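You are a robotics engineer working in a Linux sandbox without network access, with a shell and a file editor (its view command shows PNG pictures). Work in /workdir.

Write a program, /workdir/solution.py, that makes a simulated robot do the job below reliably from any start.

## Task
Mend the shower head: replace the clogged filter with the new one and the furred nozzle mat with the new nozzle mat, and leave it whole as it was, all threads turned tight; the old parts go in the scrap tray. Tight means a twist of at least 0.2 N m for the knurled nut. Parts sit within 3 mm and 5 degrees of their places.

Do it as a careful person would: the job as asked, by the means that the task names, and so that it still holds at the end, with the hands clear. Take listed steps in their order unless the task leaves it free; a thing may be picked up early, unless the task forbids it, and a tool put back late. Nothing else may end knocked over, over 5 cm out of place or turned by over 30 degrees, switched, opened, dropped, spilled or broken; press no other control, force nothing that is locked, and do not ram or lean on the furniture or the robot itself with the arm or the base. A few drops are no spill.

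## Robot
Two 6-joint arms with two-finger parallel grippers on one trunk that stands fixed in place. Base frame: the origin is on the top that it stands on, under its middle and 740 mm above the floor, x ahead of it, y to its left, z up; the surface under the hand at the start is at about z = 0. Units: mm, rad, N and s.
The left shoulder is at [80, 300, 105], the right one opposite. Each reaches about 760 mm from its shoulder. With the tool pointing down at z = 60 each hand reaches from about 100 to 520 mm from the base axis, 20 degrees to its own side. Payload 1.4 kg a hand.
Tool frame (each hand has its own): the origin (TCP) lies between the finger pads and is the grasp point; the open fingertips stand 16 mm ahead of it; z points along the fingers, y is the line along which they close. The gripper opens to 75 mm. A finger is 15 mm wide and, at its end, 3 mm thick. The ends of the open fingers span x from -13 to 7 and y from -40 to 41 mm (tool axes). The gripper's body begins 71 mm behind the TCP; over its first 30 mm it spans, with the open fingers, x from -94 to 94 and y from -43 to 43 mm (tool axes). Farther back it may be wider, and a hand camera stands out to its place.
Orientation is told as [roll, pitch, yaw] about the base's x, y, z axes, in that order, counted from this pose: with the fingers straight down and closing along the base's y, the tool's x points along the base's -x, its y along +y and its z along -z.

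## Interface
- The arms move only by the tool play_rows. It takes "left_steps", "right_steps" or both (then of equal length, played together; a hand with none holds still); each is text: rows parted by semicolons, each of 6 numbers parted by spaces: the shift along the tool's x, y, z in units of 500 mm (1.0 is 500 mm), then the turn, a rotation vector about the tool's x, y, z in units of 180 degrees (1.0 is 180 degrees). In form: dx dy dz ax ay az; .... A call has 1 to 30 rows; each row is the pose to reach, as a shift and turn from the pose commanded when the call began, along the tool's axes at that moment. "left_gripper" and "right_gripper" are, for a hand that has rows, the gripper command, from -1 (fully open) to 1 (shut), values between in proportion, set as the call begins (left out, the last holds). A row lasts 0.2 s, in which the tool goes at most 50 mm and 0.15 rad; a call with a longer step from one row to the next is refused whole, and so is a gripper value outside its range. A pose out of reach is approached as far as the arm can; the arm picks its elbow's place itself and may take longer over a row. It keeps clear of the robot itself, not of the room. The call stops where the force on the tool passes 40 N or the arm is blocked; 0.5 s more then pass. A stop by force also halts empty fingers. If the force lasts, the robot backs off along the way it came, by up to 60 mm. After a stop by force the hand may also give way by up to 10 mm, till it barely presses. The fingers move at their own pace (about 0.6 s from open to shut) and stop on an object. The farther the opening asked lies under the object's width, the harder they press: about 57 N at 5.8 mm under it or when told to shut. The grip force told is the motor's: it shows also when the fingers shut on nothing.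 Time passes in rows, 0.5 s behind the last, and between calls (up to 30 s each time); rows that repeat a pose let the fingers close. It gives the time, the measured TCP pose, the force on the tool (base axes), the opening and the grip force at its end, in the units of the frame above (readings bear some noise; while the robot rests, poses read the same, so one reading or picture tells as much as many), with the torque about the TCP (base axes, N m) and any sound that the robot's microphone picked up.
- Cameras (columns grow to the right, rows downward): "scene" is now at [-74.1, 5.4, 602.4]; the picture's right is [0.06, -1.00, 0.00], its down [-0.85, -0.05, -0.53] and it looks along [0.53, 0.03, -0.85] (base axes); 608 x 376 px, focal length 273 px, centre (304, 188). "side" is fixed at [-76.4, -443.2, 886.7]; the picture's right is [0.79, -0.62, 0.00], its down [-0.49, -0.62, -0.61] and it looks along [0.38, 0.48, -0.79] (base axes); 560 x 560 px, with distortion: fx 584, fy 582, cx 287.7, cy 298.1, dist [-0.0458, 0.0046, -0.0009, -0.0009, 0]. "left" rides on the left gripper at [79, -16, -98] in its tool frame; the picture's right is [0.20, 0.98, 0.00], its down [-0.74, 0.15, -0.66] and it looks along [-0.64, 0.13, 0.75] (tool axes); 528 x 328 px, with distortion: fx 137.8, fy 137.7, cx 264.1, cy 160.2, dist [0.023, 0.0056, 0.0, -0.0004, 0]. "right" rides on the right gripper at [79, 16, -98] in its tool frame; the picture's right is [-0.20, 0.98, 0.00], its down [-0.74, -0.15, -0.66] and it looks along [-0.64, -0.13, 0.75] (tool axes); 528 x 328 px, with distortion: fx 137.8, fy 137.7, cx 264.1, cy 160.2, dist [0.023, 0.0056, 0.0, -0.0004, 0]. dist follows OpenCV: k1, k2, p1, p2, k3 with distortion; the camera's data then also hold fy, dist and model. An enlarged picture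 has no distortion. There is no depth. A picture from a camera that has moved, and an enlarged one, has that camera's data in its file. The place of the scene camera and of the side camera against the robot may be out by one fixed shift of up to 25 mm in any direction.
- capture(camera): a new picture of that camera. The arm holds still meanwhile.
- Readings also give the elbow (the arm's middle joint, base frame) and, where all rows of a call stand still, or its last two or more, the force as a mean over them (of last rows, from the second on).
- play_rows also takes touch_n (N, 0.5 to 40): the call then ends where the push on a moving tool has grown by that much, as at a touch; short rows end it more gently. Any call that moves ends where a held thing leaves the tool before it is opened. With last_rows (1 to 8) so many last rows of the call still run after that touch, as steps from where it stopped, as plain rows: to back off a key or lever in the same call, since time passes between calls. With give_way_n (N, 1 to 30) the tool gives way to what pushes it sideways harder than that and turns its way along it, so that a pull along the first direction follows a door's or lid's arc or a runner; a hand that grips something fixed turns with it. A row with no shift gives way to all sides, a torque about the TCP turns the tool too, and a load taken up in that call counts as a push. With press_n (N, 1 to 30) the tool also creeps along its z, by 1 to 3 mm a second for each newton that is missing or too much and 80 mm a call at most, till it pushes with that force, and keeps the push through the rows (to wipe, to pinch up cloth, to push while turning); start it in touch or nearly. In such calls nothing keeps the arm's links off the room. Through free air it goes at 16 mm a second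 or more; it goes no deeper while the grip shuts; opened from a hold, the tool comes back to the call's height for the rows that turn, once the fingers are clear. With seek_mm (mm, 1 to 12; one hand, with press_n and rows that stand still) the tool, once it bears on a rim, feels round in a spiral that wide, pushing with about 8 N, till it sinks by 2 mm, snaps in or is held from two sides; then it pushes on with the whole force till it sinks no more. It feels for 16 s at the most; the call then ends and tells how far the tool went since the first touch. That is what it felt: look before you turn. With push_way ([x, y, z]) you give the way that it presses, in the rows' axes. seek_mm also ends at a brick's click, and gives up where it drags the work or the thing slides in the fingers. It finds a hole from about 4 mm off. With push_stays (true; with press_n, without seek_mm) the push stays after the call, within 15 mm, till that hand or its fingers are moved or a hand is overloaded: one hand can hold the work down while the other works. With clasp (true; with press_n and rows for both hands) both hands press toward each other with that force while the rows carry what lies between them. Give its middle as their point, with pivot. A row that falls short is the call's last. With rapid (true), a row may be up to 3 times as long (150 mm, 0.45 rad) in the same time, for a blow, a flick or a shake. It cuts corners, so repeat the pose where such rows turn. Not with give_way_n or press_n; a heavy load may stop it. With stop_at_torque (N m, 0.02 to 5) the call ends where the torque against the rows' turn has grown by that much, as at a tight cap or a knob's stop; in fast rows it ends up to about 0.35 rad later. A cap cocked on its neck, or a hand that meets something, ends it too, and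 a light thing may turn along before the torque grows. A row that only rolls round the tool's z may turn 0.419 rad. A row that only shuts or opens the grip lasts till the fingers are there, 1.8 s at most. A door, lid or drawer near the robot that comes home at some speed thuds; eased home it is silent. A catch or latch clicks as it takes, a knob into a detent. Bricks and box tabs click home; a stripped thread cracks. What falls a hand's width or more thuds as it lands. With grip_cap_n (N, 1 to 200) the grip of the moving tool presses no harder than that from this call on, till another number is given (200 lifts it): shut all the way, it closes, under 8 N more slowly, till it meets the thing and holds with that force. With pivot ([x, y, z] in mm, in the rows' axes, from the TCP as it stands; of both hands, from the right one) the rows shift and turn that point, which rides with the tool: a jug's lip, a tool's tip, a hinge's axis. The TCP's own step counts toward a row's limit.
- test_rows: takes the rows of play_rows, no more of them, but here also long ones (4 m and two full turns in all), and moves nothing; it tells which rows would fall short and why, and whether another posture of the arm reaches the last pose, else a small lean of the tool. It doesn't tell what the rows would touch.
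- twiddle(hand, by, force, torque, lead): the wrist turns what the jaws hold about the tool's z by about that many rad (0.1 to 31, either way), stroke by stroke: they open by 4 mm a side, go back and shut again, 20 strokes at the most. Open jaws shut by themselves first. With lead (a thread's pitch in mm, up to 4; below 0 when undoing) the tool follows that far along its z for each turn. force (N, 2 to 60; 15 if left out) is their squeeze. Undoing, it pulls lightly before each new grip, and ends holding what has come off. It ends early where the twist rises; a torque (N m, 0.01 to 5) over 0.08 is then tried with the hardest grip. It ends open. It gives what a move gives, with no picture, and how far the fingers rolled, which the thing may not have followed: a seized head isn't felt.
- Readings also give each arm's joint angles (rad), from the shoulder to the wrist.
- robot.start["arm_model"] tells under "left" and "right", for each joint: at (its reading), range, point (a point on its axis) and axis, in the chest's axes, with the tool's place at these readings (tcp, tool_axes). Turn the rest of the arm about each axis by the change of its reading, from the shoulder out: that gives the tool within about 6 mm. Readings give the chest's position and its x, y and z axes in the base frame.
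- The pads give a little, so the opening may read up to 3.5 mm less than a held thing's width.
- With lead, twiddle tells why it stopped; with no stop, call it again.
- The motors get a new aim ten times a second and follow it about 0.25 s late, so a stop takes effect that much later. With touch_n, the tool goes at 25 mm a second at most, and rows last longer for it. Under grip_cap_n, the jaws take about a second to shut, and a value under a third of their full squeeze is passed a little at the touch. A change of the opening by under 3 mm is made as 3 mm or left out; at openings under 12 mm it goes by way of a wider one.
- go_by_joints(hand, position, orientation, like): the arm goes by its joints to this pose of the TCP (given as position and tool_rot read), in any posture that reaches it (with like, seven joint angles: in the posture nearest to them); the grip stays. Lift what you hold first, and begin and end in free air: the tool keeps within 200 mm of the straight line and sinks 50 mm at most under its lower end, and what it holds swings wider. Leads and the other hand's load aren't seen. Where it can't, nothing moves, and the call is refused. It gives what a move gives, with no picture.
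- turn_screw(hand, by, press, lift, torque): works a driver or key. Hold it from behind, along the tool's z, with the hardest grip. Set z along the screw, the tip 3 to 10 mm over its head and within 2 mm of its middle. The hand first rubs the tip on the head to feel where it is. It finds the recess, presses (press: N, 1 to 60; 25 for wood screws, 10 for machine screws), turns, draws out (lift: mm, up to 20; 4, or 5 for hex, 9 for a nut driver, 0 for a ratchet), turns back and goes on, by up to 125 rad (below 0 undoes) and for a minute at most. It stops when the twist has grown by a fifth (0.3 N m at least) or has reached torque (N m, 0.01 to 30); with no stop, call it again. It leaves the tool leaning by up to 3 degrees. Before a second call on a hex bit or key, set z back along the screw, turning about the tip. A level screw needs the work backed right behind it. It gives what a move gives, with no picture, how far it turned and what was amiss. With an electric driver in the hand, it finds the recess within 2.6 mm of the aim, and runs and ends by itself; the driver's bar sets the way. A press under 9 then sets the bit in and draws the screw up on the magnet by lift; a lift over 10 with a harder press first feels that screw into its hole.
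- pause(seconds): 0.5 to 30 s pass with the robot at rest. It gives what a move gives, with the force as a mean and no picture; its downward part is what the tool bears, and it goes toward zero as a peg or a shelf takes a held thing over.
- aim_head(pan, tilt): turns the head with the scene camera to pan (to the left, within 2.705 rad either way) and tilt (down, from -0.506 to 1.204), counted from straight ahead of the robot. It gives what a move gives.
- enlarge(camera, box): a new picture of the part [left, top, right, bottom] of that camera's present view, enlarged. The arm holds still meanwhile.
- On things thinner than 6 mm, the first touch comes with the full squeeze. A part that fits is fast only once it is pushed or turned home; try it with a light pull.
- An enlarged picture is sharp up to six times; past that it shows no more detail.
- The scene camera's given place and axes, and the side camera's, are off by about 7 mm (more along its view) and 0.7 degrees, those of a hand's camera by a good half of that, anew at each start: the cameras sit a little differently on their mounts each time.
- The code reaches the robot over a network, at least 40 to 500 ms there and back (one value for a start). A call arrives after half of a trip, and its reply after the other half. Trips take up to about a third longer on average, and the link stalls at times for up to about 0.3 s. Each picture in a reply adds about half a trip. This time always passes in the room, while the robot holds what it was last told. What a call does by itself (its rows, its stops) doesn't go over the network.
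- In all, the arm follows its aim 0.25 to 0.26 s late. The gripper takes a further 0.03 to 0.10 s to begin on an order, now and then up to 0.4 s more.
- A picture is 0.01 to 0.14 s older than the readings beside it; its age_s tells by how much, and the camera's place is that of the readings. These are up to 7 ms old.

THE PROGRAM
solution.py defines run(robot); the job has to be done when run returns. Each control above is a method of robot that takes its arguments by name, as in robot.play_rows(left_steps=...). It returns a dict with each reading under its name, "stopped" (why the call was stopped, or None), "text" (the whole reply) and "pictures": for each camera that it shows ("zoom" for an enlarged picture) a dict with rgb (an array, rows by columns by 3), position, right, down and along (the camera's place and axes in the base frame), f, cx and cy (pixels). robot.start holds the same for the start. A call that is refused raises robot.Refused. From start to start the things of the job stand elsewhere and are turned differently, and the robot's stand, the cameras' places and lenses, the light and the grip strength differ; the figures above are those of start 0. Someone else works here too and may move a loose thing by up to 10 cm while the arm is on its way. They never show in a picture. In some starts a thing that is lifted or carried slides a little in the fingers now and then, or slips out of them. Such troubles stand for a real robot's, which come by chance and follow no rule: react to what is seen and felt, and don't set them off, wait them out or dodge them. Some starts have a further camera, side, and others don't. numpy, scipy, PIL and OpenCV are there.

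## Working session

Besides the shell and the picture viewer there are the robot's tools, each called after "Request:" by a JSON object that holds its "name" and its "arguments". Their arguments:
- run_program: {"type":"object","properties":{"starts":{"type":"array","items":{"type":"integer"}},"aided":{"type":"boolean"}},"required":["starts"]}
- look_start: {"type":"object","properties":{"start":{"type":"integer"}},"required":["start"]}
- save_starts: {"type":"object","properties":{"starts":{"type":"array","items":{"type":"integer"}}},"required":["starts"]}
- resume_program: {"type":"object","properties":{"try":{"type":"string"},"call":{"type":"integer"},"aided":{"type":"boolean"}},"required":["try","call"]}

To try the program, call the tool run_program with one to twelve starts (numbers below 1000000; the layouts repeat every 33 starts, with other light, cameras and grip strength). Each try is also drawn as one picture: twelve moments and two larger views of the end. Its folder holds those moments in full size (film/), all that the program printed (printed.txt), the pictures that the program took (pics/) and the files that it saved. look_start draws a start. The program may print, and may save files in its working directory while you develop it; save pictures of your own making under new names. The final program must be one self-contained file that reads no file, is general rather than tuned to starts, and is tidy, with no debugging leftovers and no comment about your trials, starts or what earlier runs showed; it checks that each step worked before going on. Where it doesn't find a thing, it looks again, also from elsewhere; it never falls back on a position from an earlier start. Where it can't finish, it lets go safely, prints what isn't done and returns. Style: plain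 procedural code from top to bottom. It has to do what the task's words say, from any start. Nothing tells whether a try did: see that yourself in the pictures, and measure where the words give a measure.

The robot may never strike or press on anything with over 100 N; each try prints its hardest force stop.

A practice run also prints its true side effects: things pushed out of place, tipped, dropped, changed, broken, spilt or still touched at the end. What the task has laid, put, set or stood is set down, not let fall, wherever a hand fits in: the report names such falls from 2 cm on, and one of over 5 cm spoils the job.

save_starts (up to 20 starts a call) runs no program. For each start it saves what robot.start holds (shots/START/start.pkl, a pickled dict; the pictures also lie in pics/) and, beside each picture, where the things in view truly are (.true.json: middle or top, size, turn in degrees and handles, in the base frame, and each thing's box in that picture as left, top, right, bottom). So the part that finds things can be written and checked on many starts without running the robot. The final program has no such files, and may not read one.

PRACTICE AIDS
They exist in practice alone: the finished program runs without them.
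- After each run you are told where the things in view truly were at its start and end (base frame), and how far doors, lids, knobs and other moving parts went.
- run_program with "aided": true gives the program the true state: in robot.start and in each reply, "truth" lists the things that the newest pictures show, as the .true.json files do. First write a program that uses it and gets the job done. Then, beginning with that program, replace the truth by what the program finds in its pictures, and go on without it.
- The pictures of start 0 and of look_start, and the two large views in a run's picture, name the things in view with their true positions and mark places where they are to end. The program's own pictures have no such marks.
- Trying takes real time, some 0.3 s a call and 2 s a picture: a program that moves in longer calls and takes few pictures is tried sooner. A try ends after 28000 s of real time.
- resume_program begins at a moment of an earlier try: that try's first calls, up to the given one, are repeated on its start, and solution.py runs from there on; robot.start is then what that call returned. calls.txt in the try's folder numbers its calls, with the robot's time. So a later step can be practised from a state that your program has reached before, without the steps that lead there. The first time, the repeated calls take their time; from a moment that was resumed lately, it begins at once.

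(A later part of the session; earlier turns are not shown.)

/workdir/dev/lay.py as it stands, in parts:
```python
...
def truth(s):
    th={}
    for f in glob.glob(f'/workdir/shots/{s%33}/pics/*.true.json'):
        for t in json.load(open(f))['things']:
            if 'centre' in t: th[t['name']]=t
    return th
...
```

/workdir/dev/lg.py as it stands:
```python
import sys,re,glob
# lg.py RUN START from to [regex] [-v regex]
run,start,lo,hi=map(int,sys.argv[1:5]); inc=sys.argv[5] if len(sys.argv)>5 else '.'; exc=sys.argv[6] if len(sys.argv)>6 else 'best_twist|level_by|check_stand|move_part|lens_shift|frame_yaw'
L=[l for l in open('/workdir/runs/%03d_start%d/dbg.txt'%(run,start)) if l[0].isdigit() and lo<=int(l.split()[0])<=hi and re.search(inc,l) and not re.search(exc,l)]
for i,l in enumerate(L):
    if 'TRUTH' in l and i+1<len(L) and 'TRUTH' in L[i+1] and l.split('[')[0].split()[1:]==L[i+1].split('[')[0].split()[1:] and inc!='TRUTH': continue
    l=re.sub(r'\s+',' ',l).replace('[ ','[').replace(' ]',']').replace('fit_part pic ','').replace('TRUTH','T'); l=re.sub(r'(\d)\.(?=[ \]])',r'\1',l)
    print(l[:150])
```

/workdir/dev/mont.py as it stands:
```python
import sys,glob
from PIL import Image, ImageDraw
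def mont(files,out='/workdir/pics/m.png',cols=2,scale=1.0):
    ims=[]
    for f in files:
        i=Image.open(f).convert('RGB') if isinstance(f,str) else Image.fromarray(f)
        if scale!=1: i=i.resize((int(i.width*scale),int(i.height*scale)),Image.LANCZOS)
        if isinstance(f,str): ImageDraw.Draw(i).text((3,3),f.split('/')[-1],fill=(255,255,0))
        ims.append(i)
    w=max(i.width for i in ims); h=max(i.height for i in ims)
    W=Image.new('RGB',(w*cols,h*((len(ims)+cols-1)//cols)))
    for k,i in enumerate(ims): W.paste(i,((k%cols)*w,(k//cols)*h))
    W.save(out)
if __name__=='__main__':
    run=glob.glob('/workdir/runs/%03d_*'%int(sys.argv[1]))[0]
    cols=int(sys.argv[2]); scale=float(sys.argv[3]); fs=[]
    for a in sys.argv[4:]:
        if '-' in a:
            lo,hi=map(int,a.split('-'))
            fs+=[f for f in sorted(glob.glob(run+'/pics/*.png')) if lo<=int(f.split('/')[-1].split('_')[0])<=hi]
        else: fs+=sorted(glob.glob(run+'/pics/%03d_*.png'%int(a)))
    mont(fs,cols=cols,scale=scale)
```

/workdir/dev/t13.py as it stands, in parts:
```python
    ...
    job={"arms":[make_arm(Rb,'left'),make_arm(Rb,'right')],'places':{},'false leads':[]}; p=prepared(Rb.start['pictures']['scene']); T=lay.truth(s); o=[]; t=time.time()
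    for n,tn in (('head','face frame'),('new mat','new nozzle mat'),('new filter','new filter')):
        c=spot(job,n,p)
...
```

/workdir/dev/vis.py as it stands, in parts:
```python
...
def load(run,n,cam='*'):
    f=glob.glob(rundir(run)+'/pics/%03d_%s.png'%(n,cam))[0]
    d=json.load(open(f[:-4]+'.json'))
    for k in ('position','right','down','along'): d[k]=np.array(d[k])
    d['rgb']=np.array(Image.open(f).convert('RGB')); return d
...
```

```bash
cd /workdir/dev; cat > t20.py <<'E'
import re,glob,sys,numpy as np
np.set_printoptions(precision=1,suppress=True,linewidth=200)
def arr(s): return np.array(s.split(),float)
for d in sorted(sum([glob.glob('/workdir/runs/%03d_*'%int(a)) for a in sys.argv[1:]],[])):
    L=open(d+'/dbg.txt').read().split('\n'); print(d[-11:]); st={}; part=None; instand=False; pecks=[]
    for i,l in enumerate(L):
        m=re.search(r'fit_part pic (head|frame|mat|bowl) .* 12 8 -> fit\[(.*?)\]',l)
        if 'check_stand' in l: instand=True
        if m and instand: st.setdefault(m[1],[]).append(arr(m[2])-[0,0,dict(head=81,frame=81,mat=78,bowl=68)[m[1]]]); instand=False
        m=re.search(r'move_part +(.*) (mount|start_nut)',l)
        if m:
            if pecks:
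                z=[p for p in pecks if p[0][2]>pecks[0][0][2]-3]
                print('  ',part,'pecks',len(z),'aim',z[0][0][:2]-ref[:2],'in',z[-1][1][:2]-ref[:2],'seat',pecks[-1][1]-ref,'n',len(pecks)-len(z),'stall',np.array([p[2] for p in z[:4]])-ref[2])
            part=m[1]; pecks=[]; ref=st['head'][0]
        m=re.search(r'sink . \[(.*?)\].* -> (.*?) at\[(.*?)\]',l)
        if m and part and part!='nut' and arr(m[1])[2]>60: pecks.append((arr(m[1]),arr(m[3]),float(m[2])))
    if st: print('  ',' '.join(k+' '+''.join(str(x-st['head'][0]) for x in v) for k,v in st.items()))
E
python3 t20.py 16 17
```

```text
016_start34
   new filter pecks 1 aim [-1.5  1.9] in [-1.8  0.5] seat [-2.4  1.2 69. ] n 1 stall [101.6]
   new mat pecks 1 aim [-0.9  2.6] in [-0.6  0.9] seat [ 0.   0.2 78.3] n 1 stall [100.5]
   frame pecks 1 aim [-1.8  2.2] in [-1.   0.2] seat [-0.3 -0.5 84.8] n 1 stall [89.4]
   head [0. 0. 0.][-0.9  1.2 -0.2] frame [-0.6  0.4  0.1][-0.1  0.5 -0.2] mat [-0.9 -0.2  0.5][-1.   0.3  1.2] bowl [0.  0.1 0. ][-1.1  1.1  0.2][-0.9  0.7  0. ]
016_start36
   head [0. 0. 0.] frame [0.  0.  0.2] mat [ 0.5 -0.2 -0.1] bowl [ 0.2 -0.1  0.3]
017_start33
   new filter pecks 1 aim [ 0.3 -0.6] in [ 0.3 -0.6] seat [-0.1 -0.9 68.9] n 7 stall [102.5]
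   new mat pecks 1 aim [-0.3 -0.7] in [-0.2 -1.1] seat [-0.5 -0.6 78.3] n 1 stall [99.2]
   frame pecks 22 aim [-0.8 -0.7] in [-0.3 -1.1] seat [-0.5 -0.7 85.2] n 1 stall [94.9 94.7 94.7 92.8]
   head [0. 0. 0.] frame [ 0.1 -0.7  0.3][0.1 0.1 0.3] mat [ 0.2 -1.4 -0.1][-0.9 -0.7  1.3][-0.6 -1.1  1.8] bowl [-0.6  0.1  0.2][ 0.3 -0.6  0.3][ 0.  -0.7  0.1]
017_start35
   head [0. 0. 0.] frame [-0.3 -0.3  0. ] mat [-0.5  0.6  0.1] bowl [-0.6 -0.1 -0.1][-0.5 -0.1 -0.4]
017_start37
   head [0. 0. 0.] frame [0.1 0.6 0.1] mat [-13.1  -6.3   1.3] bowl [-12.8  -7.    1.3][-0.3  0.1  0.3]
017_start38
   new filter pecks 1 aim [-0.6  0.4] in [-0.9  0.5] seat [-1.   0.8 68.7] n 1 stall [101.1]
   new mat pecks 1 aim [-1.   0.6] in [-1.4 -0.2] seat [-1.1 -0.5 80. ] n 1 stall [99.9]
   frame pecks 2 aim [-1.   0.3] in [-0.3  0.5] seat [-0.3  0.4 81.9] n 1 stall [95.2 89.8]
   head [0. 0. 0.] frame [-0.2 -0.3 -0.2][-0.4  0.  -0.1] mat [-0.5 -0.2 -0.1][-1.   0.3  0.2] bowl [-0.9  0.5  0. ][-0.6  0.4  0. ][-0.6  0.2 -0.1]
017_start39
   new filter pecks 1 aim [-0.2 -0.3] in [-1.5  0.5] seat [-0.7  0.3 69.2] n 1 stall [99.2]
   new mat pecks 1 aim [0.2 0. ] in [ 0.  -0.5] seat [-0.2  0.2 78. ] n 3 stall [100.7]
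   frame pecks 19 aim [-0.9 -0.1] in [-0.4 -1.7] seat [-0.4 -0.1 85.5] n 3 stall [94.7 95.1 95.1 95.1]
   head [0. 0. 0.] frame [-0.5  0.   0. ][ 0.7 -0.2  0.2] mat [ -6.1 -12.9   1.7][-0.9 -0.1  1.3] bowl [ -5.9 -13.    2.3][-0.2 -0.3  0.3][0.5 0.  0. ]
017_start44
   new filter pecks 1 aim [-0.4  1.3] in [-1.9  1.7] seat [-3.4  1.8 69.1] n 1 stall [99.5]
   new mat pecks 1 aim [-0.1  0.3] in [ 0.  -0.6] seat [-0.6 -1.2 78.4] n 14 stall [100.1]
   frame pecks 1 aim [-1.1  0.8] in [-0.5  0.2] seat [-0.6  0.1 80.9] n 1 stall [89.8]
   head [0. 0. 0.] frame [-0.3 -0.4 -0.6][-0.3 -0.5 -0.5] mat [-0.4  0.4 -0.4][-1.1  0.8  0.1] bowl [-0.2  1.  -0.3][-0.4  1.3 -0.4][-0.6  1.   0. ]
017_start47
   head [0. 0. 0.] frame [-0.5  0.   0.3] mat [-0.4  0.9  0.3] bowl [-0.3  0.4  0.3][-0.5  0.1  0.2]
017_start53
   head [0. 0. 0.] frame [ 0.3 -0.5  0.6] mat [-0.1  0.   0.2] bowl [-0.8  0.3  0.1][-0.7  0.2  0.1]
017_start59
   new filter pecks 1 aim [0.1 0.3] in [-0.8  1. ] seat [-1.4  0.3 69.1] n 1 stall [100.8]
   new mat pecks 3 aim [-0.9 -0.2] in [ 0.  -0.7] seat [-0.3 -0.4 78.7] n 1 stall [107.3 106.  100.9]
   frame pecks 1 aim [ 0.3 -0.2] in [ 0.5 -0.1] seat [ 1.  -0.4 80.8] n 2 stall [89.8]
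   head [0. 0. 0.][0.3 0.8 0. ] frame [0.6 0.8 0.5][0.4 0.1 0.1][0.1 0.9 0.1] mat [15.1 -2.8  1. ][ 0.  -0.4  0.5] bowl [15.6 -2.7  1. ][0.1 0.3 0. ][-0.4  0.   0. ]
017_start62
   new filter pecks 1 aim [-0.3 -0.1] in [-0.8  0.4] seat [-1.1  1.1 69.6] n 1 stall [100.4]
   new mat pecks 1 aim [0.1 0.1] in [ 0.3 -0.2] seat [ 0.2  0.3 78.1] n 1 stall [100.5]
   frame pecks 3 aim [-1.6  0.5] in [-0.2  0.9] seat [ 0.5  0.9 81.3] n 2 stall [95.5 94.8 90.5]
   head [0. 0. 0.] frame [0.2 0.  0.3][ 0.2 -0.1  0.3] mat [-0.8  0.   0.7][-1.6  0.5  0.4] bowl [-0.3 -0.1 -0.2][10.4  9.1 -2.6][0.1 0.1 0.1]
```

```bash
cd /workdir/dev; grep -h TEXT ../runs/017_start*/dbg.txt | sed 's/^[0-9]* //; s/-\?[0-9][0-9.]*/N/g' | cut -c1-420 | sort | uniq -c | sort -rn | head -12; python3 lg.py 17 47 222 250 '.' 'check_stand|lens_shift|frame_yaw|roll|comes_off|pic -> $' | head -24; grep -c . ../runs/017_start35/dbg.txt;  python3 lg.py 17 35 205 260 '.' 'check_stand|lens_shift|frame_yaw|roll|comes_off|pic -> $' | sed -n '/move_part new filter/,$p'| head -16
```

```text
     81 TEXT ["right hand out of reach, approached as far as the arm can: row N (row N: the arm would meet the robot's body; short by N mm and N rad)"]
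     46 TEXT ['stops so far: N, the hardest at N N']
     44 TEXT ["left hand out of reach, approached as far as the arm can: row N (row N: the arm would meet the robot's body; short by N mm and N rad)"]
     16 TEXT ['left hand out of reach, approached as far as the arm can: row N (row N: the arm would meet the other arm; short by N mm and N rad)']
     11 TEXT ['left hand out of reach, approached as far as the arm can: row N (row N: joint N at its end (N is at the shoulder); short by N mm and N rad)']
      7 TEXT ['stops so far: N, the hardest at N N', 'stopped in row N (left hand): the force on the tool passed its limit at N N (the readings are from after the stop); the commanded pose is now the measured one']
      3 TEXT ['stopped in row N (right hand): the held thing left the tool; the commanded pose is now the measured one']
      2 TEXT ['stopped in row N (left hand): the held thing left the tool; the commanded pose is now the measured one']
      2 TEXT ['right hand out of reach, approached as far as the arm can: row N (row N: joint N at its end (N is at the shoulder); short by N mm and N rad)']
      1 TEXT ['stops so far: N, the hardest at N N', 'stopped in row N (right hand): the force on the tool passed its limit at N N (the readings are from after the stop); the commanded pose is now the measured one']
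224 sink R [382.9 -333.6 22] 1.49 -26.00 -> -0.58 at[383.1 -334.2 -0.4] F[-2 1 0] Tz-0.01 o40.0 g52 
229 bowl [284.3 -100.8 67.1] 12 8 -> fit[284.1 -101.1 67] tilt[-0.1 0.4] 0.84 
229 move_part new filter mount 
229 pick_up L new filter 
230 best_twist L new filter [170 214 0] -> -0.90 
233 filter [170 214 0] 60 20 -> fit[147.8 190 2.6] tilt[-4.2 0] 0.79 
233 level_by L fit[147.8 190 2.6] tilt[-4.2 0] 0.79 0.50 -> [146.5 199.8 3.5] [1.6 1.3] 
233 best_twist L new filter [146.5 199.8 3.5] -> 1.00 
234 TEXT ["left hand out of reach, approached as far as the arm can: row 7 (row 7: the arm would meet the robot's body; short by 2.0 mm and 0.087 rad)
236 filter [146.5 199.8 3.5] 60 20 -> fit[147.9 200.9 2.8] tilt[-2.4 -0.5] 0.87 
236 level_by L fit[147.9 200.9 2.8] tilt[-2.4 -0.5] 0.87 0.50 -> [146 206.6 3.6] [2.6 2] 
238 filter [146 206.6 3.6] 25 20 -> fit[146.7 207.2 3] tilt[-1.2 -1.4] 0.77 
238 level_by L fit[146.7 207.2 3] tilt[-1.2 -1.4] 0.77 0.50 -> [143.3 210.3 3.8] [3.6 1.9] 
242 T new filter [152, 206, 5, 103, 0] 
243 TEXT ["left hand out of reach, approached as far as the arm can: row 1 (row 1: the arm would meet the robot's body; short by 2.0 mm and 0.14 rad)"
244 TEXT ["left hand out of reach, approached as far as the arm can: row 1 (row 1: the arm would meet the robot's body; short by 1.0 mm and 0.14 rad)"
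245 TEXT ["left hand out of reach, approached as far as the arm can: row 1 (row 1: the arm would meet the robot's body; short by 2.0 mm and 0.14 rad)"
245 settle L [143.3 210.3 5.8] 1.00 1.00 -> at[161.4 221 11.7] F[0 -0 5] Tz0.04 o62.2 g0 
246 T new filter [155, 208, 6, 95, 2] 
246 TEXT ["left hand out of reach, approached as far as the arm can: row 1 (row 1: the arm would meet the robot's body; short by 2.0 mm and 0.14 rad)"
248 T new filter [139, 213, 5, 82, 0] 
248 grasp L new filter [143.3 210.3 3.8] 1.00 TROUBLE the fingers did not get the new filter 
248 recover 
248 pick_up L new filter 
358
223 move_part new filter mount 
223 pick_up R new filter 
223 best_twist R new filter [-10 -128 0] -> 1.90 
224 TEXT ["right hand out of reach, approached as far as the arm can: row 20 (row 20: the arm would meet the robot's body; short by 7.0 mm and 0.192 r
226 filter [-10 -128 0] 60 20 -> fit[-7.9 -128.1 5.3] tilt[-0.2 0.1] 0.97 
226 level_by R fit[-7.9 -128.1 5.3] tilt[-0.2 0.1] 0.97 0.50 -> [-7.7 -127.3 5.2] [3 -0.6] 
227 TEXT ["right hand out of reach, approached as far as the arm can: row 17 (row 17: the arm would meet the robot's body; short by 8.0 mm and 0.105 r
228 filter [-7.7 -127.3 5.2] 25 20 -> fit[-8.1 -126.1 3] tilt[-0 0.3] 0.81 
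228 level_by R fit[-8.1 -126.1 3] tilt[-0 0.3] 0.81 0.50 -> [-7.5 -126.2 3] [3 -0.4] 
230 TEXT ["right hand out of reach, approached as far as the arm can: row 27 (row 27: the arm would meet the robot's body; short by 2.0 mm and 0.07 ra
231 TEXT ["right hand out of reach, approached as far as the arm can: row 29 (row 29: the arm would meet the robot's body; short by 6.0 mm and 0.14 ra
232 TEXT ["right hand out of reach, approached as far as the arm can: row 2 (row 2: the arm would meet the robot's body; short by 12.0 mm and 0.052 ra
233 TEXT ["right hand out of reach, approached as far as the arm can: row 1 (row 1: the arm would meet the robot's body; short by 5.0 mm and 0.14 rad)
234 TEXT ["right hand out of reach, approached as far as the arm can: row 1 (row 1: the arm would meet the robot's body; short by 5.0 mm and 0.14 rad)
235 TEXT ["right hand out of reach, approached as far as the arm can: row 1 (row 1: the arm would meet the robot's body; short by 5.0 mm and 0.14 rad)
235 settle R [-7.5 -126.2 5] 1.90 1.00 -> at[26.2 -147.7 68.9] F[-5 -2 27] Tz-0.08 o61.4 g0 
```

```bash
cd /workdir/dev; cat > /tmp/a.py <<'E'
import sys; sys.path.insert(0,'/workdir/dev')
from pc import *
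from PIL import Image
import json
L=[]
for s in (20,2,9,15,4,19):
    fs=glob.glob(f'/workdir/shots/{s}/pics/*side.true.json') or glob.glob(f'/workdir/shots/{s}/pics/*scene.true.json')
    f=fs[0]; t=[t for t in json.load(open(f))['things'] if t['name']=='face frame']
    if not t: continue
    b=t[0]['box']; cx,cy=(b[0]+b[2])//2,(b[1]+b[3])//2+10
    L.append(np.array(Image.open(f.replace('.true.json','.png')).convert('RGB').crop((cx-70,cy-60,cx+70,cy+70)).resize((308,286),Image.LANCZOS)))
mont(L,cols=3)
E
python3 /tmp/a.py
```

```text
(no output)
```

View /workdir/pics/m.png

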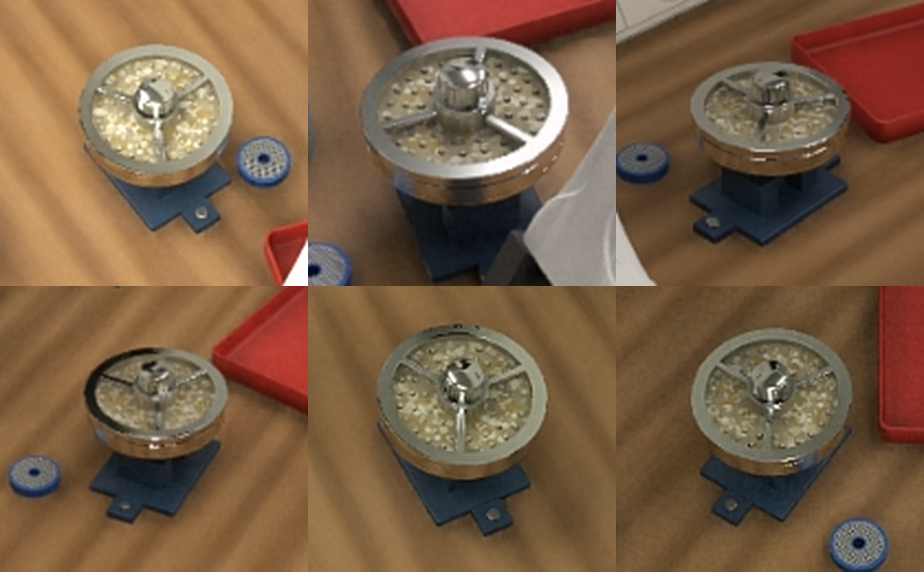

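```bash
cd /workdir/dev; python3 lg.py 17 33 239 283 'sink|TRUTH' 'xxx' | cut -c1-100| head -22; echo; python3 lg.py 17 44 0 900 'sink|TRUTH|move_part' 'xxx' | sed -n '/move_part new mat/,/move_part frame/p' | cut -c1-100 | head -22; grep -h "other arm\|at its end" ../runs/017_start*/dbg.txt | cut -c1-20,70-200 | awk 'NR%6==1'; grep -l "other arm\|at its end" ../runs/017_start*/dbg.txt
```

```text
247 T new filter [284, -14, 106, 5, 0] 
247 sink R [270.1 -12.7 116.6] -1.20 106.65 -> 106.34 at[270.1 -12.7 106.3] F[0 2 -0] Tz-0.03 o40.0 
251 T new filter [284, -14, 103, 5, 1] 
251 sink R [270.1 -12.7 79.1] -1.20 66.15 -> 100.59 at[268.9 -12.2 102.2] F[-3 -4 -2] Tz-0.01 o39.8 
255 T new filter [284, -13, 104, 5, 1] 
255 sink R [271.6 -12.7 79.1] -1.20 66.15 -> 100.90 at[269.1 -11.9 103.3] F[-3 -3 -3] Tz0.00 o39.8 g
259 T new filter [283, -13, 103, 6, 1] 
259 sink R [270.8 -11.4 79.1] -1.20 66.15 -> 100.67 at[268.5 -11.1 101.5] F[-2 -2 -2] Tz-0.01 o39.8 
263 T new filter [283, -13, 103, 6, 1] 
263 sink R [269.3 -11.4 79.1] -1.20 66.15 -> 100.67 at[268.3 -11.2 101.7] F[-2 -3 -1] Tz0.01 o39.8 g
267 T new filter [283, -13, 104, 6, 1] 
267 sink R [268.6 -12.7 79.1] -1.20 66.15 -> 100.65 at[268.3 -11.8 103.6] F[-3 -3 -2] Tz0.01 o39.8 g
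271 T new filter [284, -14, 101, 6, 1] 
271 sink R [269.3 -14 79.1] -1.20 66.15 -> 100.49 at[269.7 -13.2 100.3] F[-4 -3 -2] Tz-0.01 o39.8 g5
276 T new filter [283, -14, 73, 6, 0] 
278 sink R [270.8 -14 79.1] -1.20 66.15 -> 72.30 at[269.7 -13 72.7] F[-1 1 -1] Tz-0.01 o39.8 g57 

273 move_part new mat mount 
297 T new nozzle mat [356, -221, 108, -108, 0] 
297 sink R [362.4 -226.8 112.3] -1.47 102.26 -> 99.78 at[362.5 -227.7 99.8] F[3 0 3] Tz-0.03 o23.1 g
301 T new nozzle mat [356, -221, 105, -108, 1] 
301 sink R [362.5 -227.7 84.8] -1.47 71.76 -> 95.77 at[361.9 -227.3 96.6] F[-3 0 -4] Tz0.01 o23.1 g5
305 T new nozzle mat [357, -221, 107, -108, 1] 
305 sink R [364 -227.7 84.8] -1.47 71.76 -> 95.65 at[362.5 -226.1 98.5] F[-5 -1 -4] Tz0.05 o23.1 g57
309 T new nozzle mat [356, -221, 107, -108, 1] 
309 sink R [363.3 -226.4 84.8] -1.47 71.76 -> 95.77 at[362.1 -226.5 98.8] F[-3 0 -1] Tz0.01 o23.1 g5
313 T new nozzle mat [356, -221, 106, -108, 1] 
313 sink R [361.8 -226.4 84.8] -1.47 71.76 -> 96.08 at[362 -226.7 97.4] F[-3 -1 -2] Tz-0.01 o23.1 g5
317 T new nozzle mat [356, -221, 109, -108, 2] 
317 sink R [361 -227.7 84.8] -1.47 71.76 -> 95.97 at[361.5 -226.8 100.8] F[-3 -1 -3] Tz-0.02 o23.1 g
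321 T new nozzle mat [356, -221, 106, -108, 1] 
321 sink R [361.8 -229 84.8] -1.47 71.76 -> 95.75 at[362.5 -227.7 96.8] F[-3 -0 -2] Tz0.01 o23.1 g57
325 T new nozzle mat [356, -221, 108, -108, 1] 
325 sink R [363.3 -229 84.8] -1.47 71.76 -> 95.85 at[362.1 -226.5 99.2] F[1 -1 -1] Tz0.05 o23.1 g58 
329 T new nozzle mat [357, -221, 105, -108, 0] 
329 sink R [365.5 -227.7 84.8] -1.47 71.76 -> 95.75 at[362.5 -226 96.2] F[-3 -1 -2] Tz-0.03 o23.1 g5
333 T new nozzle mat [356, -221, 107, -108, 1] 
333 sink R [365.1 -226.2 84.8] -1.47 71.76 -> 95.88 at[362.2 -225.9 98.2] F[-4 -1 -2] Tz0.02 o23.1 g
334 T new nozzle mat [356, -221, 105, -108, 1] 
239 TEXT ['right han row 1 (row 1: joint 6 at its end (1 is at the shoulder); short by 2.0 mm and 0.07 rad)']
267 TEXT ['left handrow 5 (row 5: joint 6 at its end (1 is at the shoulder); short by 1.0 mm and 0.07 rad)']
443 TEXT ['left handrow 6 (row 6: the arm would meet the other arm; short by 29.0 mm and 0.105 rad)']
450 TEXT ['left handrow 2 (row 2: the arm would meet the other arm; short by 10.0 mm and 0.052 rad)']
457 TEXT ['left handrow 1 (row 1: the arm would meet the other arm; short by 20.0 mm and 0.14 rad)']
../runs/017_start35/dbg.txt
../runs/017_start47/dbg.txt
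../runs/017_start62/dbg.txt
```

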